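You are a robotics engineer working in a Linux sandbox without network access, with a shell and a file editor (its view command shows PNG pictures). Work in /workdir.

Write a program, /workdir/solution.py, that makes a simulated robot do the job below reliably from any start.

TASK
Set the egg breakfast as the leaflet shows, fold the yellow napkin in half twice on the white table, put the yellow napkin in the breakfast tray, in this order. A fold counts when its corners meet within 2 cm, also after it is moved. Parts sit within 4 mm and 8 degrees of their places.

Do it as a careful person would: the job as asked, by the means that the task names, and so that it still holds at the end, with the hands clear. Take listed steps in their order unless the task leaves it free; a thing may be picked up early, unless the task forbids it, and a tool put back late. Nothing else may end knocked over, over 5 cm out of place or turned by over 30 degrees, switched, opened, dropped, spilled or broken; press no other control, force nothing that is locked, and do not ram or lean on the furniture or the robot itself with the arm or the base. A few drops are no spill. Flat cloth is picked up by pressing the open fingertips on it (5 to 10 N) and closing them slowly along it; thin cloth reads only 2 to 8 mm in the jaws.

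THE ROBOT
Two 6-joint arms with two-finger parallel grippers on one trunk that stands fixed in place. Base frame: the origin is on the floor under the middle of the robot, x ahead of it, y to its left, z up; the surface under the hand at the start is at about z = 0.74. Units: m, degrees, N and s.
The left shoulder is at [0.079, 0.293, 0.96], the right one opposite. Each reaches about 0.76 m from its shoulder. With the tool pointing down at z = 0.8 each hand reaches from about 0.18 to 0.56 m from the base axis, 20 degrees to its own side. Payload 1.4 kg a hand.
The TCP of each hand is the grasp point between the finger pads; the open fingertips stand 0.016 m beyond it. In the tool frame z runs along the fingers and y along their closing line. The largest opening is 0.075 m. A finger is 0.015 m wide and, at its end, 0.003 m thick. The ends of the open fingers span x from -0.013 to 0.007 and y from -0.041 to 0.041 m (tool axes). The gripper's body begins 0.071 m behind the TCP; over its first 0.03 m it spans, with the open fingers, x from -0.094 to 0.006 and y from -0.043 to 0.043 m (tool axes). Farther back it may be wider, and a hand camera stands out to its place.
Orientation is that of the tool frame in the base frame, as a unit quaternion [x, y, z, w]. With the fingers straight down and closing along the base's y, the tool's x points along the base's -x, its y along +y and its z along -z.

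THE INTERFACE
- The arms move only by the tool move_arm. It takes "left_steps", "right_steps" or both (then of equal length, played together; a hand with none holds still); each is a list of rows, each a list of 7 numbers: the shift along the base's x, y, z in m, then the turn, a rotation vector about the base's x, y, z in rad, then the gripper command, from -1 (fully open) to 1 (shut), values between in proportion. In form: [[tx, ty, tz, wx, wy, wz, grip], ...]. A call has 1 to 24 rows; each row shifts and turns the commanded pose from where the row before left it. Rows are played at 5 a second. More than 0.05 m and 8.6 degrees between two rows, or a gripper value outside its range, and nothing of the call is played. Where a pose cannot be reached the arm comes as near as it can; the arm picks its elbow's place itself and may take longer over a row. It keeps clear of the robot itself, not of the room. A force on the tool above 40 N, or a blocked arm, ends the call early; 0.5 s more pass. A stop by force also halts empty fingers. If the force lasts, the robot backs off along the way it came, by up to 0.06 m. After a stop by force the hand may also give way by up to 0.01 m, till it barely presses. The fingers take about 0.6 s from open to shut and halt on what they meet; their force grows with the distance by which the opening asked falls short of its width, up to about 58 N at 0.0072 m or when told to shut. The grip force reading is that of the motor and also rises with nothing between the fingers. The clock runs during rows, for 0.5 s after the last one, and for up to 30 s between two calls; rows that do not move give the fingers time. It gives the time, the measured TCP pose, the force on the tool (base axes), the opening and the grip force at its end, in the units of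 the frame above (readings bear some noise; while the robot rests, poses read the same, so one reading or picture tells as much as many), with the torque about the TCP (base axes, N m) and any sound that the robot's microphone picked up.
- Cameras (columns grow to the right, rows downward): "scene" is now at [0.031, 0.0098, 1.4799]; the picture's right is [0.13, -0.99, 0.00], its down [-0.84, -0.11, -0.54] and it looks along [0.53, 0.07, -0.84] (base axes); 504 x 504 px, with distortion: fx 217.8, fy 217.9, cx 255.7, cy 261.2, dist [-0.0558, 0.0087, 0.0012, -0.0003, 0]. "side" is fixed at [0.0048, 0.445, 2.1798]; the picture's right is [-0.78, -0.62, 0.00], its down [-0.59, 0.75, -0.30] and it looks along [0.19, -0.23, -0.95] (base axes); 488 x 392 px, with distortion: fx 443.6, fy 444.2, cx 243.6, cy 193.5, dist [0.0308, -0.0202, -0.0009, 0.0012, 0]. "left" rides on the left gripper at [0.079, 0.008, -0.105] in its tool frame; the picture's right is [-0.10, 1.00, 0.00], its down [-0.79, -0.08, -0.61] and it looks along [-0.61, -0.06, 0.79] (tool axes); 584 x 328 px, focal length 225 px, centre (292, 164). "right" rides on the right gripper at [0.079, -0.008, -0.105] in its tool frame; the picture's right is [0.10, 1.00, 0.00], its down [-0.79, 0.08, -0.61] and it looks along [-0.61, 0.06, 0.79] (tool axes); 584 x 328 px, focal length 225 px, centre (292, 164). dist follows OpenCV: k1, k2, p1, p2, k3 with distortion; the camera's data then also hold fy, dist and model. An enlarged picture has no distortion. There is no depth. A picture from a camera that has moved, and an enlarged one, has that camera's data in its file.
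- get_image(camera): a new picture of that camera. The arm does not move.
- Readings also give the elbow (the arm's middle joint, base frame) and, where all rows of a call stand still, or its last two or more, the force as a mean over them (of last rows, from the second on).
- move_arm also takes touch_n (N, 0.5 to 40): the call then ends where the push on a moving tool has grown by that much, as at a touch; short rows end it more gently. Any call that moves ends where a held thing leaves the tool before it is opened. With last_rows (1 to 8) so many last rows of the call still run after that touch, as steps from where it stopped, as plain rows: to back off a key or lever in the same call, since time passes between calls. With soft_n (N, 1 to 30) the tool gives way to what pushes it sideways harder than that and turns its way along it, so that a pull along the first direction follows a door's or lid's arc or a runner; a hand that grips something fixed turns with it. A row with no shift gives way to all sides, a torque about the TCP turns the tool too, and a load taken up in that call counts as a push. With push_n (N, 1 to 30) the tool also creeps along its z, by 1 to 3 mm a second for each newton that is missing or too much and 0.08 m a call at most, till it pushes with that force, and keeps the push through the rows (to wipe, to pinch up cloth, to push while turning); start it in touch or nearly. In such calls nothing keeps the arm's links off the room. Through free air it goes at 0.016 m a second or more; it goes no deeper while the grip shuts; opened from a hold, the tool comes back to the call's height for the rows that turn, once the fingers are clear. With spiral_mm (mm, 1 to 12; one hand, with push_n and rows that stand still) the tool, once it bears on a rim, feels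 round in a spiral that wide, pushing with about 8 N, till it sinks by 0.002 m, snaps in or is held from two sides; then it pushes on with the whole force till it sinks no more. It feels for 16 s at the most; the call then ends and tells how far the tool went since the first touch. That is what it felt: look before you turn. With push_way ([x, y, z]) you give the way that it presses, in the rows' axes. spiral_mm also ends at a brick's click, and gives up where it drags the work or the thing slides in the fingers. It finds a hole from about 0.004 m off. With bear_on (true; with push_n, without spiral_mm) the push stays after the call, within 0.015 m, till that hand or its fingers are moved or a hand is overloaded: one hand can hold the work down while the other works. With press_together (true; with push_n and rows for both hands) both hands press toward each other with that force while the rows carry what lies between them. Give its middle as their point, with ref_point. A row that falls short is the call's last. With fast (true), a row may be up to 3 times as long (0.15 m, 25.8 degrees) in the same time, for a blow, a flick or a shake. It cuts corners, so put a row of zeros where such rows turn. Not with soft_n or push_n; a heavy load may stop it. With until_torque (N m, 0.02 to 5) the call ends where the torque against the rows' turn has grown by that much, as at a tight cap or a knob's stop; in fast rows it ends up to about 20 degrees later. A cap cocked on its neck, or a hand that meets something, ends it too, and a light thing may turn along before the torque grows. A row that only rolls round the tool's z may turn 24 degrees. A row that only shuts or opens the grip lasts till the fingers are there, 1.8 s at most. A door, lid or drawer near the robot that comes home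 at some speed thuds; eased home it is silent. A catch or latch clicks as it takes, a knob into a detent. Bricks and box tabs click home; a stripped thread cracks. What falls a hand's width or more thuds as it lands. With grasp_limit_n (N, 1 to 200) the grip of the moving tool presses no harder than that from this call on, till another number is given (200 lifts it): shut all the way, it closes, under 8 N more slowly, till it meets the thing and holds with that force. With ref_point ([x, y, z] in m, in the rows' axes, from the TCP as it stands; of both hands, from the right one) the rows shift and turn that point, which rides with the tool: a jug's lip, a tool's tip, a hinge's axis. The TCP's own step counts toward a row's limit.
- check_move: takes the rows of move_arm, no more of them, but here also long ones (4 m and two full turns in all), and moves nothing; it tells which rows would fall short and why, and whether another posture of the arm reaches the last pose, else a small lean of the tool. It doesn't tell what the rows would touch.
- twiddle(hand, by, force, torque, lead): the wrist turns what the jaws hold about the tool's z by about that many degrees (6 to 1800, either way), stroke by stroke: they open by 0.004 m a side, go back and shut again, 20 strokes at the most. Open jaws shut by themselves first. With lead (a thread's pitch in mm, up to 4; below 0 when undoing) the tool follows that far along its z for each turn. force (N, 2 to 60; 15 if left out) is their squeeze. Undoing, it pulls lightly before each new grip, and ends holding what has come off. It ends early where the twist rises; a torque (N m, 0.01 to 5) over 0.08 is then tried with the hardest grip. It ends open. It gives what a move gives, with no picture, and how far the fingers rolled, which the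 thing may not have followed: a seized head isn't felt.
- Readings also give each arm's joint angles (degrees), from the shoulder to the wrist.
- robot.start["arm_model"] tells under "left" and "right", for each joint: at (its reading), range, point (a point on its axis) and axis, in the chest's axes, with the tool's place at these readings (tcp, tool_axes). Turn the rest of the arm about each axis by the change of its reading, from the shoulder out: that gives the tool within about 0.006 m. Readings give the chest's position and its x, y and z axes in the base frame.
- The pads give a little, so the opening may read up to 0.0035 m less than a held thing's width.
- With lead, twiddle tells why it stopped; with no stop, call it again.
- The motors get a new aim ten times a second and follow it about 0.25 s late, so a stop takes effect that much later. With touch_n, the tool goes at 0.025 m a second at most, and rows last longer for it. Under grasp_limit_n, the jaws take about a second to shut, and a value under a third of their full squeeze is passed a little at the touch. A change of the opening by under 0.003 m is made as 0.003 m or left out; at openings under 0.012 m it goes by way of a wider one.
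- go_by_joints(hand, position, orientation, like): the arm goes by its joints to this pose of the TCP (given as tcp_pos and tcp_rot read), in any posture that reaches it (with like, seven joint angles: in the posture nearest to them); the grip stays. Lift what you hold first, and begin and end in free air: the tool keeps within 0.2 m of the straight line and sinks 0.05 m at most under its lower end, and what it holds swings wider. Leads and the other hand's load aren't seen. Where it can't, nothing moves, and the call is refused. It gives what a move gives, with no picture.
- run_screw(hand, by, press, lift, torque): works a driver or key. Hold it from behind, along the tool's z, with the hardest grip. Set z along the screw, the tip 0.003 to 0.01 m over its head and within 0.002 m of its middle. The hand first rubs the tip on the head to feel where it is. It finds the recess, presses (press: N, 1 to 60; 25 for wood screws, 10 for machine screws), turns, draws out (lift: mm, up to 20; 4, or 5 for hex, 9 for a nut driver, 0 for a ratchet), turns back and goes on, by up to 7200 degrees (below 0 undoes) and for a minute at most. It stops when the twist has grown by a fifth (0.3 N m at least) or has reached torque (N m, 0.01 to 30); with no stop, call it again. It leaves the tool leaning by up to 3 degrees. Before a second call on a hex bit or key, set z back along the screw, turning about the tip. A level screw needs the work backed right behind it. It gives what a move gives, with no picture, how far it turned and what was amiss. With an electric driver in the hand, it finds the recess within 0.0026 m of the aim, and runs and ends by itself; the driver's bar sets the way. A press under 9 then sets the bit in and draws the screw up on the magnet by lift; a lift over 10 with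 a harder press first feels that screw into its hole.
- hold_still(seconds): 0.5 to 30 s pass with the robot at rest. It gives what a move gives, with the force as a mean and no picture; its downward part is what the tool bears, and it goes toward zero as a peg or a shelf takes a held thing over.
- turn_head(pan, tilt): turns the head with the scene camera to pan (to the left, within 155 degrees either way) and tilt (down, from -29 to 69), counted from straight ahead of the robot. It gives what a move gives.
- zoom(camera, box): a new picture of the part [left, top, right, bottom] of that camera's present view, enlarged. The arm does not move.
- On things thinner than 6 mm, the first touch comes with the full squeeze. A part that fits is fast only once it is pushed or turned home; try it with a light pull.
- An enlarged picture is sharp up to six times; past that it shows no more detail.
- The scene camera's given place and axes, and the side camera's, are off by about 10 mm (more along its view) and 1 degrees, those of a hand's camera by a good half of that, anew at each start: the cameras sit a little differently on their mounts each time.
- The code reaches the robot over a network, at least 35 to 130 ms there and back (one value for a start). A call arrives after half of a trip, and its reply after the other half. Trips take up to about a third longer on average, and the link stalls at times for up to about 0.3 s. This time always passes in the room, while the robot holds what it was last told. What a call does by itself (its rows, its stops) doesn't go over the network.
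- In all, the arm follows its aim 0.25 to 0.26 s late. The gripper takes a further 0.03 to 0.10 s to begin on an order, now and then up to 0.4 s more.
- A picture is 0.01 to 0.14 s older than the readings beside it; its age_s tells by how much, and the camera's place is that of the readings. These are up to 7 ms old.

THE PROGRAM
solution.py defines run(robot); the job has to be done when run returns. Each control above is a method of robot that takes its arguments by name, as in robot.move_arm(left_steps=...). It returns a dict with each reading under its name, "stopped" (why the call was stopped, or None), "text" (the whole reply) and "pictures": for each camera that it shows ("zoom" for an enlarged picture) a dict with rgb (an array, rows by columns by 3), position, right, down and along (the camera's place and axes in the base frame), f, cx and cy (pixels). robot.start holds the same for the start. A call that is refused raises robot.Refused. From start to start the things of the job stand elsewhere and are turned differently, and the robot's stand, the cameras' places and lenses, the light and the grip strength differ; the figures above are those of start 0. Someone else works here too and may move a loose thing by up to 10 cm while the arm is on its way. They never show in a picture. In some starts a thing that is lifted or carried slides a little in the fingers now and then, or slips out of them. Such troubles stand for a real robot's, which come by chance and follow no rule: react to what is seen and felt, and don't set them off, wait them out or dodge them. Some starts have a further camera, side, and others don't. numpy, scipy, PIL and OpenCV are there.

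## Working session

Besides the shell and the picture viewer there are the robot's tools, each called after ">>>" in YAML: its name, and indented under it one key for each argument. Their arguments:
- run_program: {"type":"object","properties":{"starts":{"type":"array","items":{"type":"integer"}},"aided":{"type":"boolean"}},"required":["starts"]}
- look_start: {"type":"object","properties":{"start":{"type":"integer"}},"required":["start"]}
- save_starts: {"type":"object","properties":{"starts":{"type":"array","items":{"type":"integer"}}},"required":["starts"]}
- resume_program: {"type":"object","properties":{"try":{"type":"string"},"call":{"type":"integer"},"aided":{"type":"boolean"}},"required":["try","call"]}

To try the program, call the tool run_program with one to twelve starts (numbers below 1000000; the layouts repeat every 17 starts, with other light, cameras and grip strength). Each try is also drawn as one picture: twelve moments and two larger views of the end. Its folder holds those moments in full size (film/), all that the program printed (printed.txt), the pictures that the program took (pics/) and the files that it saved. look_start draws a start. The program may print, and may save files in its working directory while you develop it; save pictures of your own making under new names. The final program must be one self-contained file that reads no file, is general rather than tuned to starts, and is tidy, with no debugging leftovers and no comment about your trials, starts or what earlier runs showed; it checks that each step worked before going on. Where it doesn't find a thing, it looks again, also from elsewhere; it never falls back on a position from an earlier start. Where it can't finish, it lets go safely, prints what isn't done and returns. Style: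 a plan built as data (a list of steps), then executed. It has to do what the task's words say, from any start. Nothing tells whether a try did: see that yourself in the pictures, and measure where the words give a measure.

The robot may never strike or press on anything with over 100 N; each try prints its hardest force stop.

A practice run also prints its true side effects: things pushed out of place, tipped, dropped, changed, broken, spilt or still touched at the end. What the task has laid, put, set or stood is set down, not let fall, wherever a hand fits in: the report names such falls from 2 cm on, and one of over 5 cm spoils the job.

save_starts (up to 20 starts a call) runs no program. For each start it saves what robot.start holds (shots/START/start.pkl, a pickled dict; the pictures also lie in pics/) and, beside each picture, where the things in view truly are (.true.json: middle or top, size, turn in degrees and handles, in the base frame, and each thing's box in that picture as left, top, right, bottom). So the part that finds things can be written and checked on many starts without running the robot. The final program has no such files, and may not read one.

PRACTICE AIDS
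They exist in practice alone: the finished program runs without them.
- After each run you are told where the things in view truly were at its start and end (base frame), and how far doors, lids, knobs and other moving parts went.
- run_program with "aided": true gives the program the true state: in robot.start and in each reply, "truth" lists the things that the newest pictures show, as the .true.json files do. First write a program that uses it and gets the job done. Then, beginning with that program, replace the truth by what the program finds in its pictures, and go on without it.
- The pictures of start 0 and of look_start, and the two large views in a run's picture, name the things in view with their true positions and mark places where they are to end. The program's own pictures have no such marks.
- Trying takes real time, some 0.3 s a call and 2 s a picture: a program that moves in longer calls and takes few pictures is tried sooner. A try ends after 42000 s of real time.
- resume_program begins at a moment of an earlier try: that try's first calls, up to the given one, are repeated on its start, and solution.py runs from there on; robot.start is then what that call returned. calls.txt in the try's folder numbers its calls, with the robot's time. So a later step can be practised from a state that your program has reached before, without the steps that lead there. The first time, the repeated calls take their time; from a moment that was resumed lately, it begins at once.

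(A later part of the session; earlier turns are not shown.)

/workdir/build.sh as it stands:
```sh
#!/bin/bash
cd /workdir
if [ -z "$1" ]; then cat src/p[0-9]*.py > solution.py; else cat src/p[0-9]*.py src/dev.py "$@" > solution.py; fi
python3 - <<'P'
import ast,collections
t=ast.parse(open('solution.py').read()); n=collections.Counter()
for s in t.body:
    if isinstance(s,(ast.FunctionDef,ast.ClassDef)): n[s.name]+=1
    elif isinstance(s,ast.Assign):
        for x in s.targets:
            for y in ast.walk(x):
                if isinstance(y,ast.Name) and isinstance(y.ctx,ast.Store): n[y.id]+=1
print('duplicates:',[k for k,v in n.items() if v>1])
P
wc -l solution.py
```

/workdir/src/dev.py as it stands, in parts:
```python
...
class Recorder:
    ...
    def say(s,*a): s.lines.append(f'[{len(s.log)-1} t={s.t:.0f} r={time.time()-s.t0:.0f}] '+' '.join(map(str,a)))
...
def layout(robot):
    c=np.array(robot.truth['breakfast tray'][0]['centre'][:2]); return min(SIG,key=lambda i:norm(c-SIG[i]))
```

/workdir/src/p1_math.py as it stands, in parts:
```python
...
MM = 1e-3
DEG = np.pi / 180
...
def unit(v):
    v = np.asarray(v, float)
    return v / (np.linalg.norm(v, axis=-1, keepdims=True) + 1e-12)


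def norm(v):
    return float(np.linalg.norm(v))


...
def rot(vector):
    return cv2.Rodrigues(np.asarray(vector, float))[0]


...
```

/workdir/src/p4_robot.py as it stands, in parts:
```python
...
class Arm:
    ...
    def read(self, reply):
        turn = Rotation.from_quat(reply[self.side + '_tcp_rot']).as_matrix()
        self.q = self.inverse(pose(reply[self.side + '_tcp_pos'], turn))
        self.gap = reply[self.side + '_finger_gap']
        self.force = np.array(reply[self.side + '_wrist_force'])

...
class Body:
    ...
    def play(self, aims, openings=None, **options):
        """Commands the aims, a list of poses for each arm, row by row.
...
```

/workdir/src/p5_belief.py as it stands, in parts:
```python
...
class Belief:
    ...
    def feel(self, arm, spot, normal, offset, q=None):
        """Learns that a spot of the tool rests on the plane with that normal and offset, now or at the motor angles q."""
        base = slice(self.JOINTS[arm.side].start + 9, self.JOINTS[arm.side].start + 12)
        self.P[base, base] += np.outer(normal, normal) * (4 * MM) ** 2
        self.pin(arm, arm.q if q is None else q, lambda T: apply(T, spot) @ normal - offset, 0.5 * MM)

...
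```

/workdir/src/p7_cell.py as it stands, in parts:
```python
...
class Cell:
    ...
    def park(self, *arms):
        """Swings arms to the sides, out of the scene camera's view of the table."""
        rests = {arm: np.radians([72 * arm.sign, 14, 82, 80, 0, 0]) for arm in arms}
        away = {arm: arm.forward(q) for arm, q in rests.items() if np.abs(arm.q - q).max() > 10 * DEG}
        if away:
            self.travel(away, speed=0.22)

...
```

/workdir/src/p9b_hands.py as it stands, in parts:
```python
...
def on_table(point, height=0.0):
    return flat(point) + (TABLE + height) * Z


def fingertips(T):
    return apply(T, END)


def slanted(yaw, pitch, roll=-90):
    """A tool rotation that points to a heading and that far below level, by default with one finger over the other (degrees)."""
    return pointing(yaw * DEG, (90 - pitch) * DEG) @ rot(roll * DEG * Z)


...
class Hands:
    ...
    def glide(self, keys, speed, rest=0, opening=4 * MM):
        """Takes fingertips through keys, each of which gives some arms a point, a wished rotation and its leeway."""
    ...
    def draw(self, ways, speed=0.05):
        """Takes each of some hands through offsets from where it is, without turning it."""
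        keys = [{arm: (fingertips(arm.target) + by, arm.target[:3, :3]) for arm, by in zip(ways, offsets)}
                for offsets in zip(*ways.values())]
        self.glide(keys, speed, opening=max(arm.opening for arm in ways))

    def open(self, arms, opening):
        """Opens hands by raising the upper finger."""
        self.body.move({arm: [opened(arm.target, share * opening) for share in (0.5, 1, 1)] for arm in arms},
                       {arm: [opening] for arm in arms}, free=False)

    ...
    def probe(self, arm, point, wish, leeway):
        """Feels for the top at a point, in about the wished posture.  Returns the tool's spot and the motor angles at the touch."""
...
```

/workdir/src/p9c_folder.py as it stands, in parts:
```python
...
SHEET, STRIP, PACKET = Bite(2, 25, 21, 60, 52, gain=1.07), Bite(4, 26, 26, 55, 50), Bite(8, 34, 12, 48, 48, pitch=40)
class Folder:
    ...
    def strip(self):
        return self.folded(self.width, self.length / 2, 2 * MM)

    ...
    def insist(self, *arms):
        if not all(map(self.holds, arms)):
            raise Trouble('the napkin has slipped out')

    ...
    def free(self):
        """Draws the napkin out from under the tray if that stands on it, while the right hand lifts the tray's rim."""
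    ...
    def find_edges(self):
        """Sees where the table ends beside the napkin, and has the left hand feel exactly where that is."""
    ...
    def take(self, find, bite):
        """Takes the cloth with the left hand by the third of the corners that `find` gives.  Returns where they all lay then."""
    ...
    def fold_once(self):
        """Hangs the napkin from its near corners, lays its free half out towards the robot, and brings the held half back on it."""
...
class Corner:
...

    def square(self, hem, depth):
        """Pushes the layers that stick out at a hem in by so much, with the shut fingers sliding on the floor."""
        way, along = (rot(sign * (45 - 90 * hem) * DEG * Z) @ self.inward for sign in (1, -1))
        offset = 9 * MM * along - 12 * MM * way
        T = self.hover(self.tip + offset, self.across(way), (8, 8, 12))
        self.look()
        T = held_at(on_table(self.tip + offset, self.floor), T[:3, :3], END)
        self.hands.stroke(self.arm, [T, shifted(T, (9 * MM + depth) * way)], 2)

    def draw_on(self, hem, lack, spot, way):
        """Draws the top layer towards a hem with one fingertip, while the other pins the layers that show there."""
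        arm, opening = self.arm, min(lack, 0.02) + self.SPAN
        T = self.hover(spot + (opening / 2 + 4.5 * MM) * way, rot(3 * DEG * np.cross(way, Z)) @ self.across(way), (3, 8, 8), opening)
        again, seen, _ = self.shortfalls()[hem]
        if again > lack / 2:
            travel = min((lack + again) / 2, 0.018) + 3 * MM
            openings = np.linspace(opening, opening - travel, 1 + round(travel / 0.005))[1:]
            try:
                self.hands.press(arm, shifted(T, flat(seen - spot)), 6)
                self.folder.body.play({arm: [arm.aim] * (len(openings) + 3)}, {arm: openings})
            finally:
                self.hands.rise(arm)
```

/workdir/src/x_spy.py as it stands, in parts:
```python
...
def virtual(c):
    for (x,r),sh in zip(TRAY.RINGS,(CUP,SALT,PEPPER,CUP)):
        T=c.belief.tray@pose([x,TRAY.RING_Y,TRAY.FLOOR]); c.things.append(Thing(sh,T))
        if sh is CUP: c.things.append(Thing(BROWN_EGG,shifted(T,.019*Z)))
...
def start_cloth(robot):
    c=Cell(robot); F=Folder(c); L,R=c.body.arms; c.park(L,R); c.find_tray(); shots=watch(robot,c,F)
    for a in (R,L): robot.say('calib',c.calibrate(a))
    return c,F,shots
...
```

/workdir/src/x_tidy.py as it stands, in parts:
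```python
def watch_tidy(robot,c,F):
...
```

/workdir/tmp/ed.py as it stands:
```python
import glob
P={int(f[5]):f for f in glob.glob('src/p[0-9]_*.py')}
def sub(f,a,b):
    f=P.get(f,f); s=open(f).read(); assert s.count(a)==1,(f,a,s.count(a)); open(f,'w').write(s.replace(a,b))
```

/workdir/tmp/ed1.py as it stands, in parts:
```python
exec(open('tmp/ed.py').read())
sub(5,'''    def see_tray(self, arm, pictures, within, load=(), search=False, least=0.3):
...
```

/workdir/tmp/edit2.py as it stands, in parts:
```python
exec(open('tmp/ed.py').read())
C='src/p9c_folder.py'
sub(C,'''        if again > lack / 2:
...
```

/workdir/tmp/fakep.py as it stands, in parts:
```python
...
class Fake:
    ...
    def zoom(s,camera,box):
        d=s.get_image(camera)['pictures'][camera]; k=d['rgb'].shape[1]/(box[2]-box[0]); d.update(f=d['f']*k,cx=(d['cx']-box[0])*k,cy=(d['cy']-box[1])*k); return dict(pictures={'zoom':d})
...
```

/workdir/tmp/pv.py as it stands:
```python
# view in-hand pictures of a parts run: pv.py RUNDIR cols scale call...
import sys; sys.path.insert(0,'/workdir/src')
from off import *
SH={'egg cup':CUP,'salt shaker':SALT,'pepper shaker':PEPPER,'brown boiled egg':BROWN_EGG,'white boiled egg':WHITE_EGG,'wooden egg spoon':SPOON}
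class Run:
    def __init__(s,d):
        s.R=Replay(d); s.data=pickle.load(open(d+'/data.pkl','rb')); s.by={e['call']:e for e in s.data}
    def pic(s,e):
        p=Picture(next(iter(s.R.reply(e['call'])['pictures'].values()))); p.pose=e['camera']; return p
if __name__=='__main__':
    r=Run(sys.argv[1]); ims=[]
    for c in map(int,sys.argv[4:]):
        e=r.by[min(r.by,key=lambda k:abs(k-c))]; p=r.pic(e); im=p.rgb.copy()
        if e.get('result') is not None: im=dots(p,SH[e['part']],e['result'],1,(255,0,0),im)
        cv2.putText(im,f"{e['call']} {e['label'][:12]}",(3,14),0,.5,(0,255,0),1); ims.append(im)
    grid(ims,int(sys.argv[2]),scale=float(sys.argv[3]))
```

View /workdir/tmp/m1.png

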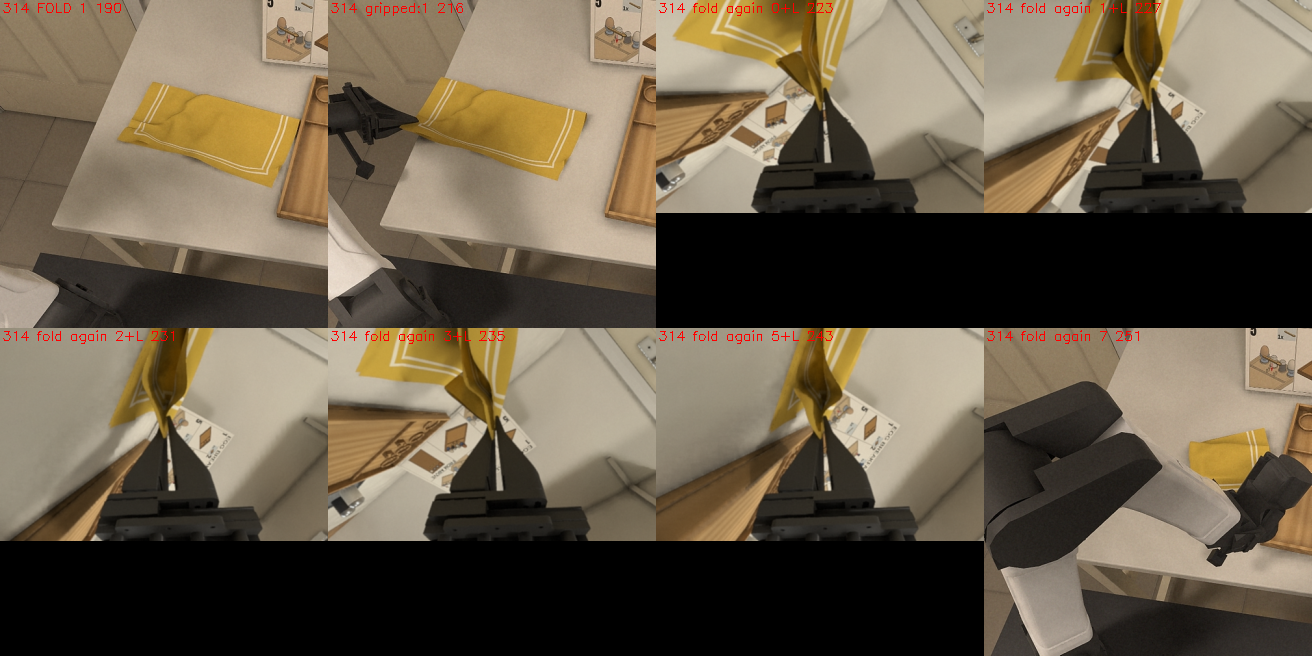

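```bash
cd /workdir && cp -r src tmp/src_bak_ctx27 && python3 - <<'E'
exec(open('tmp/ed.py').read())
s=open('src/p9c_folder.py').read()
a=s.index('    def square(self, hem, depth):'); b=s.index('    def draw_on(')
s=s[:a]+s[b:]
open('src/p9c_folder.py','w').write(s)
E
grep -n "def layout" -A8 src/dev.py; cat > src/e32.py <<'E'
PATHS=[[(148,172,.55,0),(90,156,.68,5),(68,125,.78,48),(55,100,.85,55),(32,88,.9,32),(20,74,.95,18)],
       [(148,170,.55,10),(87,153,.68,22),(50,112,.8,36),(32,90,.9,27),(20,74,.95,16)],
       [(148,165,.55,32),(92,143,.68,50),(58,104,.82,56),(32,88,.9,32),(20,74,.95,18)]]
def fold_again(self,path,robot):
    arm, spot = self.left, on_table(self.strip()[3] + 0.045 * X + 0.03 * Y, STRIP.thickness)
    def wish(ahead, turned): return rot((36 + 109 * turned) * DEG * ahead) @ slanted(-45, 0), (15, 20, 25)
    touched, q = self.hands.probe(arm, spot, *wish(X, 1))
    corner, other = self.take(self.strip, STRIP)[2:]
    other = self.corner(None, other, (-X, -Y), 0.06)
    along, start = unit(corner - other), on_table(fingertips(arm.pose))
    ahead = np.cross(along, Z)
    hold = (start - corner) @ ahead * ahead - (start - corner) @ along * along
    span = norm(other + hold - start)
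    self.belief.feel(arm, touched, Z, spot[2], q)
    def key(back, height, turned, on=0): return {arm: (other + hold + (back - 2 * MM) * along + height * Z + on*ahead, *wish(ahead, turned))}
    def sight(reach): return self.corner(arm, other, (-ahead, -along), reach, 3 * MM)
    def side():
        if 'side' in robot.start['pictures']:
            p=robot.start['pictures']['side']; v=other+.09*(ahead+along)+.04*Z-np.array(p['position']); u=[p['cx']+p['f']*(v@p['right'])/(v@p['along']),p['cy']+p['f']*(v@p['down'])/(v@p['along'])]
            with suppress(Exception): robot.zoom(camera='side',box=[int(u[0]-62),int(u[1]-50),int(u[0]+62),int(u[1]+50)]); robot.say('side pic')
    other = other + 2 * MM * ahead - 5 * MM * along
    keys=[key(.48*span if k==0 else b*MM,h*MM,t,o*MM) for k,(b,h,t,o) in enumerate(path)]
    way=[key(0.97 * span, 0.04, 0.1), key(0.78 * span, 0.112, 0.3,.5*path[0][3]*MM)]+keys
    if 'side' in robot.start['pictures']:
        self.hands.glide(way[:3],.085); side()
        for k in way[3:-1]: self.hands.glide([k],.085); side()
        way=way[-1:]
    self.hands.glide(way,.085,rest=1); side(); self.insist(arm)
    other = sight(0.045)
    self.hands.glide([key(0.006, 0.04, 1,.004)], 0.06, rest=1)
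    other = sight(0.03)
    self.hands.glide([key(0.001, 0.026, 1), key(0, 0.016, 1)], 0.04, rest=1)
    room = np.clip((other[1] - self.tray_side - 0.01) / 0.04, 0, 1)
    out = unit(-room * along - (1 - 0.65 * room) * ahead)
    self.body.play({arm: [arm.aim] * 3}, {arm: [12 * MM]})
    self.hands.draw({arm: [0.01 * out + 0.004 * Z, 0.046 * out + 0.008 * Z, 0.052 * out + 0.06 * Z]})
@recorded
def run(robot):
    c,F,shots=start_cloth(robot); watch_tidy(robot,c,F); k=layout(robot)%3; robot.say('VARIANT',k)
    F.free(); virtual(c); F.find_edges(); F.fold_once(); c.park(*c.body.arms); shots('FOLD 1'); fold_again(F,PATHS[k],robot); c.park(*c.body.arms); shots('FOLD 2')
E
time python3 tmp/fakec.py src/e32.py 0 1 2 4 5 9 13 2>&1 | grep -E "==|J[0-9]|TROUBLE|ENDED|Error|VARIANT|fold again" | cut -c1-170
```

```text
34:def layout(robot):
35-    c=np.array(robot.truth['breakfast tray'][0]['centre'][:2]); return min(SIG,key=lambda i:norm(c-SIG[i]))
== 0 35 s
[2 t=6 r=0] VARIANT 0
== 1 33 s
[2 t=7 r=0] VARIANT 1
== 2 22 s
[2 t=7 r=0] VARIANT 2
== 4 28 s
[2 t=6 r=1] VARIANT 1
== 5 20 s
[2 t=6 r=0] VARIANT 2
== 9 19 s
[2 t=6 r=1] VARIANT 0
== 13 23 s
[1 t=5 r=1] VARIANT 1
real	3m0.882s
user	2m58.915s
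sys	0m1.383s
```

```bash
cd /workdir && tail -25 tmp/fakec.py | cut -c1-220; python3 tmp/fakec.py src/e32.py 9 2>&1 | tail -12 | cut -c1-200
```

```text
st=Hands.stroke
def stroke(s,arm,keys,force):
    opening=len(keys)==7 and norm(s.F.Q[1]-s.F.Q[2])<.3; r=st(s,arm,keys,force); Q=s.F.Q; P=np.array([fingertips(T) for T in through({arm:keys},.03)[arm]]); p=fingertips(keys[0])
    w=swerve(complex_of(p-Q.mean(0)),complex_of(P.T))*(norm(Q[1]-Q[2])>.3)+(sum(rotvec(b@inv(a))[2] for a,b in zip(keys,keys[1:])) if opening else 0)
    s.F.Q=(Q-p)@rot(w*Z).T+P[-1]; setK(s,s.F.Q); return r
Hands.stroke=stroke
rel=Drape.release
def release(s):
    rel(s); a,b=(s.corners[k] for k in s.arms); s.folder.Q=np.array([b+.175*s.ahead,a+.175*s.ahead,a,b])
Drape.release=release
pk=Folder.packet
def packet(s):
    Q=s.Q
    if norm(Q[2]-Q[3])>.3: s.Q=np.array([(Q[0]+Q[1])/2,(Q[2]+Q[3])/2,Q[3],Q[0]])
    return pk(s)
Folder.packet=packet
Corner.look=lambda s,*a:None
def shortfalls(s):
    s.n=getattr(s,'n',0)+1; ws=[rot(a*DEG*Z)@s.inward for a in (45,-45)]
    return [(l,s.tip+.007*ws[1-k],ws[k]) for k,l in enumerate((.015*(s.n<3),.012*(s.n<5)))]
Corner.shortfalls=shortfalls
Thing0=Thing
for i in map(int,sys.argv[2:]):
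    t=time.time(); f=Fake(i); os.chdir('tmp'); run(f); os.chdir('..'); L=open('tmp/log.txt').read().split('\n')
    print('==',i,round(time.time()-t),'s'); print('\n'.join(l[:200] for l in L if not re.search(r'\]     [a-zA-Z]|survey|corner|calib|sight|felt',l) or os.environ.get('ALL')))
[119 t=173 r=16] TIDIED K u [] v [] z [] max 0
[133 t=204 r=18] stroke [420, 347] [0, 49] did [0, 49] 
[135 t=206 r=18] jutting 365 over 28 moved [0, 0] true [[540, -321, 0], [540, 28, 0], [365, 28, 0], [365, -321, 0]]
[139 t=215 r=18] grip True hold [-26, 20, -8] 
[141 t=215 r=18] rehearsed [0. 0. 1.] [0. 0. 0.]
[144 t=219 r=18] side pic
[147 t=220 r=18] side pic
[150 t=222 r=19] side pic
[153 t=223 r=19] side pic
[156 t=224 r=19] side pic
[160 t=225 r=19] side pic
```

```bash
cd /workdir && ./build.sh src/x_spy.py src/x_tidy.py src/e32.py
```

```text
duplicates: ['run']
3051 solution.py
```

>>> run_program:
  starts: [316,317,318,319,320,321,322,324,326,328,329,331]
  aided: true

```text
start 316: the program ran to its end; ended at 270 s after 178 calls; force stops 0; side effects: none; picture: runs/040_start316/film.png
truly, at the start (base frame, m): breakfast tray middle [0.525, -0.217, 0.751], turned -93.0 degrees; egg cup middle [0.482, -0.416, 0.765], turned -89.0 degrees; brown boiled egg middle [0.56, -0.587, 0.768], turned 35.0 degrees; egg cup middle [0.452, -0.602, 0.761], turned 121.0 degrees; white boiled egg middle [0.512, -0.475, 0.772], turned -4.0 degrees; salt shaker middle [0.632, -0.412, 0.772], turned -89.0 degrees; pepper shaker middle [0.634, -0.48, 0.772], turned -89.0 degrees; wooden egg spoon middle [0.403, -0.453, 0.756], turned -89.0 degrees; yellow napkin middle [0.523, 0.123, 0.742], its own corners [[0.702, -0.053, 0.74], [0.703, 0.3, 0.74],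 [0.343, 0.298, 0.74], [0.341, -0.052, 0.74]], 100% lying open; white table top [0.646, -0.39, 0.74], turned 90.0 degrees; breakfast tray top [0.467, -0.214, 0.746], turned -93.0 degrees; egg cup tray middle [0.508, -0.45, 0.748], turned -89.0 degrees
truly, at the end (base frame, m): breakfast tray middle [0.525, -0.217, 0.751], turned -93.0 degrees; egg cup middle [0.482, -0.416, 0.765], turned -89.0 degrees; brown boiled egg middle [0.56, -0.587, 0.768], turned 35.0 degrees; egg cup middle [0.452, -0.602, 0.761], turned 121.0 degrees; white boiled egg middle [0.512, -0.475, 0.772], turned -4.0 degrees; salt shaker middle [0.632, -0.412, 0.772], turned -89.0 degrees; pepper shaker middle [0.634, -0.48, 0.772], turned -89.0 degrees; wooden egg spoon middle [0.403, -0.453, 0.756], turned -89.0 degrees; yellow napkin middle [0.487, 0.074, 0.748], its own corners [[0.407, -0.017, 0.74], [0.401, 0.0, 0.744], [0.421, -0.007, 0.746], [0.423, -0.013, 0.746]], 25% lying open; white table top [0.646, -0.39, 0.74], turned 90.0 degrees; breakfast tray top [0.467, -0.214, 0.746], turned -93.0 degrees

start 317: the program ran to its end; ended at 320 s after 211 calls; force stops 0; side effects: none; picture: runs/040_start317/film.png
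truly, at the start (base frame, m): breakfast tray middle [0.406, -0.057, 0.751], turned -89.0 degrees; egg cup middle [0.394, -0.274, 0.765], turned 153.0 degrees; brown boiled egg middle [0.356, -0.457, 0.768], turned 4.0 degrees; egg cup middle [0.39, -0.349, 0.765], turned -87.0 degrees; white boiled egg middle [0.427, -0.465, 0.768], turned 31.0 degrees; salt shaker middle [0.536, -0.274, 0.772], turned -87.0 degrees; pepper shaker middle [0.54, -0.342, 0.772], turned -87.0 degrees; wooden egg spoon middle [0.308, -0.32, 0.756], turned -87.0 degrees; yellow napkin middle [0.393, 0.259, 0.742], its own corners [[0.582, 0.094, 0.74], [0.562, 0.447, 0.74], [0.203, 0.422, 0.74], [0.223, 0.074, 0.74]], 100% lying open; white table top [0.546, -0.24, 0.74], turned 90.0 degrees; breakfast tray top [0.349, -0.058, 0.746], turned -89.0 degrees; egg cup tray middle [0.413, -0.314, 0.748], turned -87.0 degrees
truly, at the end (base frame, m): breakfast tray middle [0.406, -0.057, 0.751], turned -89.0 degrees; egg cup middle [0.394, -0.274, 0.765], turned 153.0 degrees; brown boiled egg middle [0.356, -0.457, 0.768], turned 4.0 degrees; egg cup middle [0.39, -0.349, 0.765], turned -87.0 degrees; white boiled egg middle [0.427, -0.465, 0.768], turned 31.0 degrees; salt shaker middle [0.536, -0.274, 0.772], turned -87.0 degrees; pepper shaker middle [0.54, -0.342, 0.772], turned -87.0 degrees; wooden egg spoon middle [0.308, -0.32, 0.756], turned -87.0 degrees; yellow napkin middle [0.482, 0.222, 0.747], its own corners [[0.395, 0.151, 0.74], [0.396, 0.154, 0.749], [0.396, 0.154, 0.743], [0.405, 0.149, 0.746]], 25% lying open; white table top [0.546, -0.24, 0.74], turned 90.0 degrees; breakfast tray top [0.349, -0.058, 0.746], turned -89.0 degrees

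start 318: the program ran to its end; ended at 315 s after 204 calls; force stops 0; side effects: none; picture: runs/040_start318/film.png
truly, at the start (base frame, m): breakfast tray middle [0.461, -0.113, 0.751], turned -94.0 degrees; egg cup middle [0.422, -0.314, 0.765], turned 1.0 degrees; brown boiled egg middle [0.509, -0.395, 0.776], turned -91.0 degrees; egg cup middle [0.437, -0.496, 0.761], turned 83.0 degrees; white boiled egg middle [0.441, -0.387, 0.772], turned 91.0 degrees; salt shaker middle [0.585, -0.328, 0.772], turned -91.0 degrees; pepper shaker middle [0.584, -0.396, 0.772], turned -91.0 degrees; wooden egg spoon middle [0.355, -0.359, 0.756], turned -91.0 degrees; yellow napkin middle [0.441, 0.207, 0.742], its own corners [[0.632, 0.044, 0.74], [0.607, 0.397, 0.74], [0.249, 0.368, 0.74], [0.273, 0.019, 0.74]], 100% lying open; white table top [0.596, -0.29, 0.74], turned 90.0 degrees; breakfast tray top [0.404, -0.11, 0.746], turned -94.0 degrees; egg cup tray middle [0.46, -0.36, 0.748], turned -91.0 degrees
truly, at the end (base frame, m): breakfast tray middle [0.461, -0.113, 0.751], turned -94.0 degrees; egg cup middle [0.422, -0.314, 0.765], turned 1.0 degrees; brown boiled egg middle [0.509, -0.395, 0.776], turned -91.0 degrees; egg cup middle [0.437, -0.496, 0.761], turned 83.0 degrees; white boiled egg middle [0.441, -0.387, 0.772], turned 91.0 degrees; salt shaker middle [0.585, -0.328, 0.772], turned -91.0 degrees; pepper shaker middle [0.584, -0.396, 0.772], turned -91.0 degrees; wooden egg spoon middle [0.355, -0.359, 0.756], turned -91.0 degrees; yellow napkin middle [0.479, 0.174, 0.746], its own corners [[0.416, 0.084, 0.74], [0.408, 0.097, 0.743], [0.422, 0.083, 0.746], [0.417, 0.083, 0.748]], 25% lying open; white table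 top [0.596, -0.29, 0.74], turned 90.0 degrees; breakfast tray top [0.404, -0.11, 0.746], turned -94.0 degrees

start 319: the program ran to its end; ended at 359 s after 241 calls; force stops 0; side effects: none; picture: runs/040_start319/film.png
truly, at the start (base frame, m): breakfast tray middle [0.41, -0.108, 0.751], turned 92.0 degrees; egg cup middle [0.356, -0.319, 0.765], turned -115.0 degrees; brown boiled egg middle [0.384, -0.514, 0.768], turned 157.0 degrees; egg cup middle [0.456, -0.465, 0.761], turned 6.0 degrees; white boiled egg middle [0.454, -0.322, 0.776], turned -92.0 degrees; salt shaker middle [0.529, -0.324, 0.772], turned -92.0 degrees; pepper shaker middle [0.527, -0.392, 0.772], turned -92.0 degrees; wooden egg spoon middle [0.298, -0.351, 0.756], turned -92.0 degrees; yellow napkin middle [0.421, 0.199, 0.742], its own corners [[0.6, 0.023, 0.74], [0.601, 0.376, 0.74], [0.24, 0.373, 0.74], [0.24, 0.024, 0.74]], 100% lying open; white table top [0.546, -0.29, 0.74], turned 90.0 degrees; breakfast tray top [0.467, -0.106, 0.746], turned 92.0 degrees; egg cup tray middle [0.403, -0.354, 0.748], turned -92.0 degrees
truly, at the end (base frame, m): breakfast tray middle [0.41, -0.108, 0.751], turned 92.0 degrees; egg cup middle [0.356, -0.319, 0.765], turned -115.0 degrees; brown boiled egg middle [0.384, -0.514, 0.768], turned 157.0 degrees; egg cup middle [0.456, -0.465, 0.761], turned 6.0 degrees; white boiled egg middle [0.454, -0.322, 0.776], turned -92.0 degrees; salt shaker middle [0.529, -0.324, 0.772], turned -92.0 degrees; pepper shaker middle [0.527, -0.392, 0.772], turned -92.0 degrees; wooden egg spoon middle [0.298, -0.351, 0.756], turned -92.0 degrees; yellow napkin middle [0.467, 0.173, 0.749], its own corners [[0.396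, 0.094, 0.74], [0.397, 0.1, 0.75], [0.389, 0.107, 0.74], [0.398, 0.096, 0.741]], 24% lying open; white table top [0.546, -0.29, 0.74], turned 90.0 degrees; breakfast tray top [0.467, -0.106, 0.746], turned 92.0 degrees; egg cup tray middle [0.403, -0.354, 0.748], turned -92.0 degrees

start 320: the program ran to its end; ended at 344 s after 217 calls; force stops 0; side effects: none; picture: runs/040_start320/film.png
truly, at the start (base frame, m): breakfast tray middle [0.477, -0.071, 0.751], turned 92.0 degrees; egg cup middle [0.405, -0.352, 0.765], turned 90.0 degrees; brown boiled egg middle [0.398, -0.307, 0.765], turned 53.0 degrees; egg cup middle [0.5, -0.441, 0.761], turned 12.0 degrees; white boiled egg middle [0.428, -0.456, 0.768], turned -26.0 degrees; salt shaker middle [0.583, -0.276, 0.772], turned -90.0 degrees; pepper shaker middle [0.583, -0.344, 0.772], turned -90.0 degrees; wooden egg spoon middle [0.353, -0.311, 0.756], turned -90.0 degrees; yellow napkin middle [0.471, 0.249, 0.742], its own corners [[0.65, 0.073, 0.74], [0.651, 0.426, 0.74], [0.29, 0.423, 0.74], [0.29, 0.074, 0.74]], 100% lying open; white table top [0.596, -0.24, 0.74], turned 90.0 degrees; breakfast tray top [0.535, -0.069, 0.746], turned 92.0 degrees; egg cup tray middle [0.458, -0.31, 0.748], turned -90.0 degrees
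truly, at the end (base frame, m): breakfast tray middle [0.477, -0.071, 0.751], turned 92.0 degrees; egg cup middle [0.405, -0.352, 0.765], turned 90.0 degrees; brown boiled egg middle [0.398, -0.307, 0.765], turned 53.0 degrees; egg cup middle [0.5, -0.441, 0.761], turned 12.0 degrees; white boiled egg middle [0.428, -0.456, 0.768], turned -26.0 degrees; salt shaker middle [0.583, -0.276, 0.772], turned -90.0 degrees; pepper shaker middle [0.583, -0.344, 0.772], turned -90.0 degrees; wooden egg spoon middle [0.353, -0.311, 0.756], turned -90.0 degrees; yellow napkin middle [0.467, 0.219, 0.751], its own corners [[0.404, 0.131, 0.74], [0.409, 0.139, 0.763], [0.41, 0.138, 0.763], [0.415, 0.137, 0.747]], 22% lying open; white table top [0.596, -0.24, 0.74], turned 90.0 degrees; breakfast tray top [0.535, -0.069, 0.746], turned 92.0 degrees

start 321: the program ran to its end; ended at 338 s after 230 calls; force stops 0; side effects: none; picture: runs/040_start321/film.png
truly, at the start (base frame, m): breakfast tray middle [0.404, -0.137, 0.751], turned -93.0 degrees; egg cup middle [0.366, -0.323, 0.765], turned -89.0 degrees; brown boiled egg middle [0.453, -0.458, 0.768], turned -81.0 degrees; egg cup middle [0.364, -0.451, 0.761], turned -74.0 degrees; white boiled egg middle [0.441, -0.322, 0.776], turned -89.0 degrees; salt shaker middle [0.516, -0.32, 0.772], turned -89.0 degrees; pepper shaker middle [0.517, -0.388, 0.772], turned -89.0 degrees; wooden egg spoon middle [0.286, -0.358, 0.756], turned -89.0 degrees; yellow napkin middle [0.408, 0.222, 0.742], its own corners [[0.581, 0.04, 0.74], [0.593, 0.393, 0.74], [0.234, 0.402, 0.74], [0.221, 0.053, 0.74]], 100% lying open; white table top [0.546, -0.29, 0.74], turned 90.0 degrees; breakfast tray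 top [0.347, -0.134, 0.746], turned -93.0 degrees; egg cup tray middle [0.391, -0.356, 0.748], turned -89.0 degrees
truly, at the end (base frame, m): breakfast tray middle [0.404, -0.137, 0.751], turned -93.0 degrees; egg cup middle [0.366, -0.323, 0.765], turned -89.0 degrees; brown boiled egg middle [0.453, -0.458, 0.768], turned -81.0 degrees; egg cup middle [0.364, -0.451, 0.761], turned -74.0 degrees; white boiled egg middle [0.441, -0.322, 0.776], turned -89.0 degrees; salt shaker middle [0.516, -0.32, 0.772], turned -89.0 degrees; pepper shaker middle [0.517, -0.388, 0.772], turned -89.0 degrees; wooden egg spoon middle [0.286, -0.358, 0.756], turned -89.0 degrees; yellow napkin middle [0.463, 0.166, 0.747], its own corners [[0.384, 0.085, 0.74], [0.392, 0.082, 0.741], [0.402, 0.081, 0.742], [0.392, 0.085, 0.741]], 24% lying open; white table top [0.546, -0.29, 0.74], turned 90.0 degrees; breakfast tray top [0.347, -0.134, 0.746], turned -93.0 degrees; egg cup tray middle [0.391, -0.356, 0.748], turned -89.0 degrees
truly, parts that move: door lever turns from 0 (shut) to 40 (open) degrees: -0 at the start, -0 to -0 on the way, -0 at the end

start 322: the program ran to its end; ended at 286 s after 184 calls; force stops 0; side effects: none; picture: runs/040_start322/film.png
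truly, at the start (base frame, m): breakfast tray middle [0.495, -0.242, 0.751], turned -92.0 degrees; egg cup middle [0.439, -0.506, 0.765], turned 89.0 degrees; brown boiled egg middle [0.508, -0.494, 0.776], turned -90.0 degrees; egg cup middle [0.479, -0.614, 0.761], turned 131.0 degrees; white boiled egg middle [0.508, -0.426, 0.776], turned -90.0 degrees; salt shaker middle [0.583, -0.426, 0.772], turned -90.0 degrees; pepper shaker middle [0.583, -0.494, 0.772], turned -90.0 degrees; wooden egg spoon middle [0.353, -0.46, 0.756], turned -90.0 degrees; yellow napkin middle [0.473, 0.113, 0.742], its own corners [[0.623, -0.089, 0.74], [0.678, 0.26, 0.74], [0.321, 0.312, 0.74], [0.267, -0.033, 0.74]], 100% lying open; white table top [0.596, -0.39, 0.74], turned 90.0 degrees; breakfast tray top [0.437, -0.24, 0.746], turned -92.0 degrees; egg cup tray middle [0.458, -0.46, 0.748], turned -90.0 degrees
truly, at the end (base frame, m): breakfast tray middle [0.495, -0.242, 0.751], turned -92.0 degrees; egg cup middle [0.439, -0.506, 0.765], turned 89.0 degrees; brown boiled egg middle [0.508, -0.494, 0.776], turned -90.0 degrees; egg cup middle [0.479, -0.614, 0.761], turned 131.0 degrees; white boiled egg middle [0.508, -0.426, 0.776], turned -90.0 degrees; salt shaker middle [0.583, -0.426, 0.772], turned -90.0 degrees; pepper shaker middle [0.583, -0.494, 0.772], turned -90.0 degrees; wooden egg spoon middle [0.353, -0.46, 0.756], turned -90.0 degrees; yellow napkin middle [0.46, 0.07, 0.745], its own corners [[0.379, -0.013, 0.74], [0.38, -0.012, 0.744], [0.387, -0.007, 0.742], [0.389, -0.009, 0.741]], 25% lying open; white table top [0.596, -0.39, 0.74], turned 90.0 degrees; breakfast tray top [0.437, -0.24, 0.746], turned -92.0 degrees; egg cup tray middle [0.458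, -0.46, 0.748], turned -90.0 degrees

start 324: the program ran to its end; ended at 349 s after 224 calls; force stops 0; side effects: none; picture: runs/040_start324/film.png
truly, at the start (base frame, m): breakfast tray middle [0.444, -0.028, 0.751], turned -95.0 degrees; egg cup middle [0.431, -0.229, 0.765], turned -87.0 degrees; brown boiled egg middle [0.509, -0.293, 0.776], turned -87.0 degrees; egg cup middle [0.434, -0.297, 0.765], turned -87.0 degrees; white boiled egg middle [0.424, -0.413, 0.768], turned 34.0 degrees; salt shaker middle [0.58, -0.22, 0.772], turned -87.0 degrees; pepper shaker middle [0.584, -0.288, 0.772], turned -87.0 degrees; wooden egg spoon middle [0.353, -0.268, 0.756], turned -87.0 degrees; yellow napkin middle [0.444, 0.319, 0.742], its own corners [[0.623, 0.143, 0.74], [0.624, 0.496, 0.74], [0.264, 0.493, 0.74], [0.263, 0.144, 0.74]], 100% lying open; white table top [0.596, -0.19, 0.74], turned 90.0 degrees; breakfast tray top [0.387, -0.024, 0.746], turned -95.0 degrees; egg cup tray middle [0.457, -0.261, 0.748], turned -87.0 degrees
truly, at the end (base frame, m): breakfast tray middle [0.444, -0.028, 0.751], turned -95.0 degrees; egg cup middle [0.431, -0.229, 0.765], turned -87.0 degrees; brown boiled egg middle [0.509, -0.293, 0.776], turned -87.0 degrees; egg cup middle [0.434, -0.297, 0.765], turned -87.0 degrees; white boiled egg middle [0.424, -0.413, 0.768], turned 34.0 degrees; salt shaker middle [0.58, -0.22, 0.772], turned -87.0 degrees; pepper shaker middle [0.584, -0.288, 0.772], turned -87.0 degrees; wooden egg spoon middle [0.353, -0.268, 0.756], turned -87.0 degrees; yellow napkin middle [0.465, 0.266, 0.747], its own corners [[0.386, 0.193, 0.74], [0.401, 0.184, 0.741], [0.385, 0.188, 0.74], [0.398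, 0.195, 0.741]], 26% lying open; white table top [0.596, -0.19, 0.74], turned 90.0 degrees; breakfast tray top [0.387, -0.024, 0.746], turned -95.0 degrees

start 326: the program ran to its end; ended at 351 s after 235 calls; force stops 0; side effects: none; picture: runs/040_start326/film.png
truly, at the start (base frame, m): breakfast tray middle [0.502, -0.083, 0.751], turned -82.0 degrees; egg cup middle [0.483, -0.276, 0.765], turned -90.0 degrees; brown boiled egg middle [0.47, -0.344, 0.772], turned -161.0 degrees; egg cup middle [0.489, -0.45, 0.761], turned -88.0 degrees; white boiled egg middle [0.558, -0.276, 0.776], turned -90.0 degrees; salt shaker middle [0.633, -0.276, 0.772], turned -90.0 degrees; pepper shaker middle [0.633, -0.344, 0.772], turned -90.0 degrees; wooden egg spoon middle [0.403, -0.311, 0.756], turned -90.0 degrees; yellow napkin middle [0.484, 0.279, 0.742], its own corners [[0.669, 0.109, 0.74], [0.657, 0.463, 0.74], [0.298, 0.447, 0.74], [0.309, 0.098, 0.74]], 100% lying open; white table top [0.646, -0.24, 0.74], turned 90.0 degrees; breakfast tray top [0.445, -0.091, 0.746], turned -82.0 degrees; egg cup tray middle [0.508, -0.31, 0.748], turned -90.0 degrees
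truly, at the end (base frame, m): breakfast tray middle [0.502, -0.083, 0.751], turned -82.0 degrees; egg cup middle [0.483, -0.276, 0.765], turned -90.0 degrees; brown boiled egg middle [0.47, -0.344, 0.772], turned -161.0 degrees; egg cup middle [0.489, -0.45, 0.761], turned -88.0 degrees; white boiled egg middle [0.558, -0.276, 0.776], turned -90.0 degrees; salt shaker middle [0.633, -0.276, 0.772], turned -90.0 degrees; pepper shaker middle [0.633, -0.344, 0.772], turned -90.0 degrees; wooden egg spoon middle [0.403, -0.311, 0.756], turned -90.0 degrees; yellow napkin middle [0.485, 0.226, 0.748], its own corners [[0.411, 0.141, 0.74], [0.416, 0.138, 0.744], [0.422, 0.137, 0.744], [0.418, 0.142, 0.744]], 24% lying open; white table top [0.646, -0.24, 0.74], turned 90.0 degrees; breakfast tray top [0.445, -0.091, 0.746], turned -82.0 degrees

start 328: the program ran to its end; ended at 314 s after 202 calls; force stops 0; side effects: none; picture: runs/040_start328/film.png
truly, at the start (base frame, m): breakfast tray middle [0.479, -0.115, 0.751], turned -90.0 degrees; egg cup middle [0.425, -0.315, 0.765], turned -91.0 degrees; brown boiled egg middle [0.51, -0.504, 0.768], turned 26.0 degrees; egg cup middle [0.423, -0.383, 0.765], turned -91.0 degrees; white boiled egg middle [0.5, -0.317, 0.776], turned -91.0 degrees; salt shaker middle [0.575, -0.319, 0.772], turned -91.0 degrees; pepper shaker middle [0.573, -0.387, 0.772], turned -91.0 degrees; wooden egg spoon middle [0.344, -0.348, 0.756], turned -91.0 degrees; yellow napkin middle [0.443, 0.202, 0.742], its own corners [[0.612, 0.016, 0.74], [0.632, 0.369, 0.74], [0.273, 0.386, 0.74], [0.252, 0.038, 0.74]], 100% lying open; white table top [0.596, -0.29, 0.74], turned 90.0 degrees; breakfast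 tray top [0.421, -0.115, 0.746], turned -90.0 degrees; egg cup tray middle [0.449, -0.35, 0.748], turned -91.0 degrees
truly, at the end (base frame, m): breakfast tray middle [0.479, -0.115, 0.751], turned -90.0 degrees; egg cup middle [0.425, -0.315, 0.765], turned -91.0 degrees; brown boiled egg middle [0.51, -0.504, 0.768], turned 26.0 degrees; egg cup middle [0.423, -0.383, 0.765], turned -91.0 degrees; white boiled egg middle [0.5, -0.317, 0.776], turned -91.0 degrees; salt shaker middle [0.575, -0.319, 0.772], turned -91.0 degrees; pepper shaker middle [0.573, -0.387, 0.772], turned -91.0 degrees; wooden egg spoon middle [0.344, -0.348, 0.756], turned -91.0 degrees; yellow napkin middle [0.47, 0.168, 0.747], its own corners [[0.383, 0.088, 0.74], [0.395, 0.099, 0.743], [0.402, 0.088, 0.741], [0.388, 0.092, 0.741]], 26% lying open; white table top [0.596, -0.29, 0.74], turned 90.0 degrees; breakfast tray top [0.421, -0.115, 0.746], turned -90.0 degrees

start 329: the program ran to its end; ended at 364 s after 240 calls; force stops 0; side effects: none; picture: runs/040_start329/film.png
truly, at the start (base frame, m): breakfast tray middle [0.467, -0.162, 0.751], turned -89.0 degrees; egg cup middle [0.482, -0.537, 0.761], turned -26.0 degrees; brown boiled egg middle [0.508, -0.444, 0.776], turned -90.0 degrees; egg cup middle [0.407, -0.39, 0.765], turned 98.0 degrees; white boiled egg middle [0.407, -0.529, 0.768], turned 108.0 degrees; salt shaker middle [0.583, -0.376, 0.772], turned -90.0 degrees; pepper shaker middle [0.583, -0.444, 0.772], turned -90.0 degrees; wooden egg spoon middle [0.353, -0.41, 0.756], turned -90.0 degrees; yellow napkin middle [0.442, 0.173, 0.742], its own corners [[0.633, 0.011, 0.74], [0.608, 0.363, 0.74], [0.25, 0.334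, 0.74], [0.274, -0.014, 0.74]], 100% lying open; white table top [0.596, -0.34, 0.74], turned 90.0 degrees; breakfast tray top [0.409, -0.162, 0.746], turned -89.0 degrees; egg cup tray middle [0.458, -0.41, 0.748], turned -90.0 degrees
truly, at the end (base frame, m): breakfast tray middle [0.467, -0.162, 0.751], turned -89.0 degrees; egg cup middle [0.482, -0.537, 0.761], turned -26.0 degrees; brown boiled egg middle [0.508, -0.444, 0.776], turned -90.0 degrees; egg cup middle [0.407, -0.39, 0.765], turned 98.0 degrees; white boiled egg middle [0.407, -0.529, 0.768], turned 108.0 degrees; salt shaker middle [0.583, -0.376, 0.772], turned -90.0 degrees; pepper shaker middle [0.583, -0.444, 0.772], turned -90.0 degrees; wooden egg spoon middle [0.353, -0.41, 0.756], turned -90.0 degrees; yellow napkin middle [0.458, 0.099, 0.747], its own corners [[0.368, 0.01, 0.74], [0.387, 0.025, 0.751], [0.393, 0.019, 0.752], [0.371, 0.012, 0.741]], 25% lying open; white table top [0.596, -0.34, 0.74], turned 90.0 degrees; breakfast tray top [0.409, -0.162, 0.746], turned -89.0 degrees; egg cup tray middle [0.458, -0.41, 0.748], turned -90.0 degrees

start 331: the program ran to its end; ended at 318 s after 202 calls; force stops 0; side effects: none; picture: runs/040_start331/film.png
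truly, at the start (base frame, m): breakfast tray middle [0.491, -0.028, 0.751], turned -94.0 degrees; egg cup middle [0.415, -0.246, 0.765], turned -81.0 degrees; brown boiled egg middle [0.512, -0.378, 0.763], turned 29.0 degrees; egg cup middle [0.426, -0.313, 0.765], turned -81.0 degrees; white boiled egg middle [0.49, -0.235, 0.776], turned -81.0 degrees; salt shaker middle [0.564, -0.223, 0.772], turned -81.0 degrees; pepper shaker middle [0.574, -0.291, 0.772], turned -81.0 degrees; wooden egg spoon middle [0.342, -0.292, 0.756], turned -81.0 degrees; yellow napkin middle [0.48, 0.325, 0.742], its own corners [[0.667, 0.157, 0.74], [0.652, 0.51, 0.74], [0.292, 0.491, 0.74], [0.307, 0.142, 0.74]], 100% lying open; white table top [0.596, -0.19, 0.74], turned 90.0 degrees; breakfast tray top [0.434, -0.025, 0.746], turned -94.0 degrees; egg cup tray middle [0.445, -0.276, 0.748], turned -81.0 degrees
truly, at the end (base frame, m): breakfast tray middle [0.491, -0.028, 0.751], turned -94.0 degrees; egg cup middle [0.415, -0.246, 0.765], turned -81.0 degrees; brown boiled egg middle [0.512, -0.378, 0.763], turned 29.0 degrees; egg cup middle [0.426, -0.313, 0.765], turned -81.0 degrees; white boiled egg middle [0.49, -0.235, 0.776], turned -81.0 degrees; salt shaker middle [0.564, -0.223, 0.772], turned -81.0 degrees; pepper shaker middle [0.574, -0.291, 0.772], turned -81.0 degrees; wooden egg spoon middle [0.342, -0.292, 0.756], turned -81.0 degrees; yellow napkin middle [0.465, 0.271, 0.748], its own corners [[0.382, 0.2, 0.74], [0.378, 0.199, 0.744], [0.376, 0.197, 0.74], [0.386, 0.201, 0.741]], 24% lying open; white table top [0.596, -0.19, 0.74], turned 90.0 degrees; breakfast tray top [0.434, -0.025, 0.746], turned -94.0 degrees
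```

```bash
cd /workdir; python3 tmp/cz.py "FOLD 2" .25 4 040:318 040:321 040:326 040:329 040:316 040:319 040:322 040:324 040:317 040:320 040:328 040:331; python3 tmp/k18.py 040; grep -l "side pic" runs/040*/log.txt
```

```text
316 13,8,5      15,-2,1     29,24,14    0,16,23     13,19,20    -18,-51     | -6,1        1,-9        | -6,17,4     14,10,6     26 26 
317 7,0,6       0,-1,1      31,20,15    2,8,23      0,10,19     -12,-54     | -1,-5       1,-7        | 1,3,9       1,3,3       12 12 
318 -1,6,10     5,0,8       25,11,16    4,7,19      8,7,19      -18,-51     | -12,6       -2,-8       | -8,13,3     6,-1,6      20 20 
319 1,3,1       -14,-9,1    22,15,16    0,9,21      -9,12,9     -15,-49     | -2,-2       -1,1        | 0,6,10      -9,12,0     15 15 
320 10,6,6      2,-2,7      39,22,18    6,11,29     5,12,25     -23,-46     | 0,-3        2,-5        | 6,8,23      6,7,23      25 25 
321 5,5,1       4,-7,1      31,11,15    5,1,21      10,6,16     -18,-50     | 0,-7        5,-13       | 8,-3,1      18,-4,2     19 19 
322 7,9,1       8,-4,1      30,13,16    3,5,21      8,12,15     -19,-45     | -2,-4       -1,-5       | 1,1,4       8,7,2       11 11 
324 6,8,1       0,1,7       34,14,15    15,2,21     1,2,20      -18,-50     | 1,-10       -1,-7       | 16,-8,1     -1,-5,0     18 18 
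326 6,3,1       4,-1,4      28,15,16    3,2,24      8,3,22      -18,-48     | 2,-5        3,-7        | 5,-3,4      11,-4,4     12 12 
328 4,4,1       8,0,1       32,13,17    14,15,17    18,8,21     -16,-50     | -3,-3       1,-7        | 11,12,3     19,1,1      19 19 
329 -2,8,1      6,4,1       41,21,17    18,19,21    22,18,21    -16,-50     | 0,-3        3,-7        | 18,16,11    24,11,12    29 29 
331 0,3,2       1,-1,1      29,12,14    -5,2,21     -9,6,18     -19,-47     | 1,-3        3,-9        | -4,-1,4     -6,-3,0     11 11 
mean [5. 5. 3.] [ 3. -2.  3.] [31. 16. 16.] [ 5.  8. 22.] [ 6. 10. 19.] [ -2.  -3. -15.] [  1.  -7. -14.] [4. 5. 6.] [8. 3. 5.]
sd   [4. 3. 3.] [7. 4. 3.] [5. 5. 1.] [6. 6. 3.] [9. 5. 4.] [4. 4. 4.] [2. 3. 5.] [8. 8. 6.] [10.  6.  6.]
runs/040_start316/log.txt
runs/040_start317/log.txt
runs/040_start318/log.txt
runs/040_start319/log.txt
runs/040_start320/log.txt
runs/040_start321/log.txt
runs/040_start322/log.txt
runs/040_start324/log.txt
runs/040_start326/log.txt
runs/040_start328/log.txt
runs/040_start329/log.txt
runs/040_start331/log.txt
```

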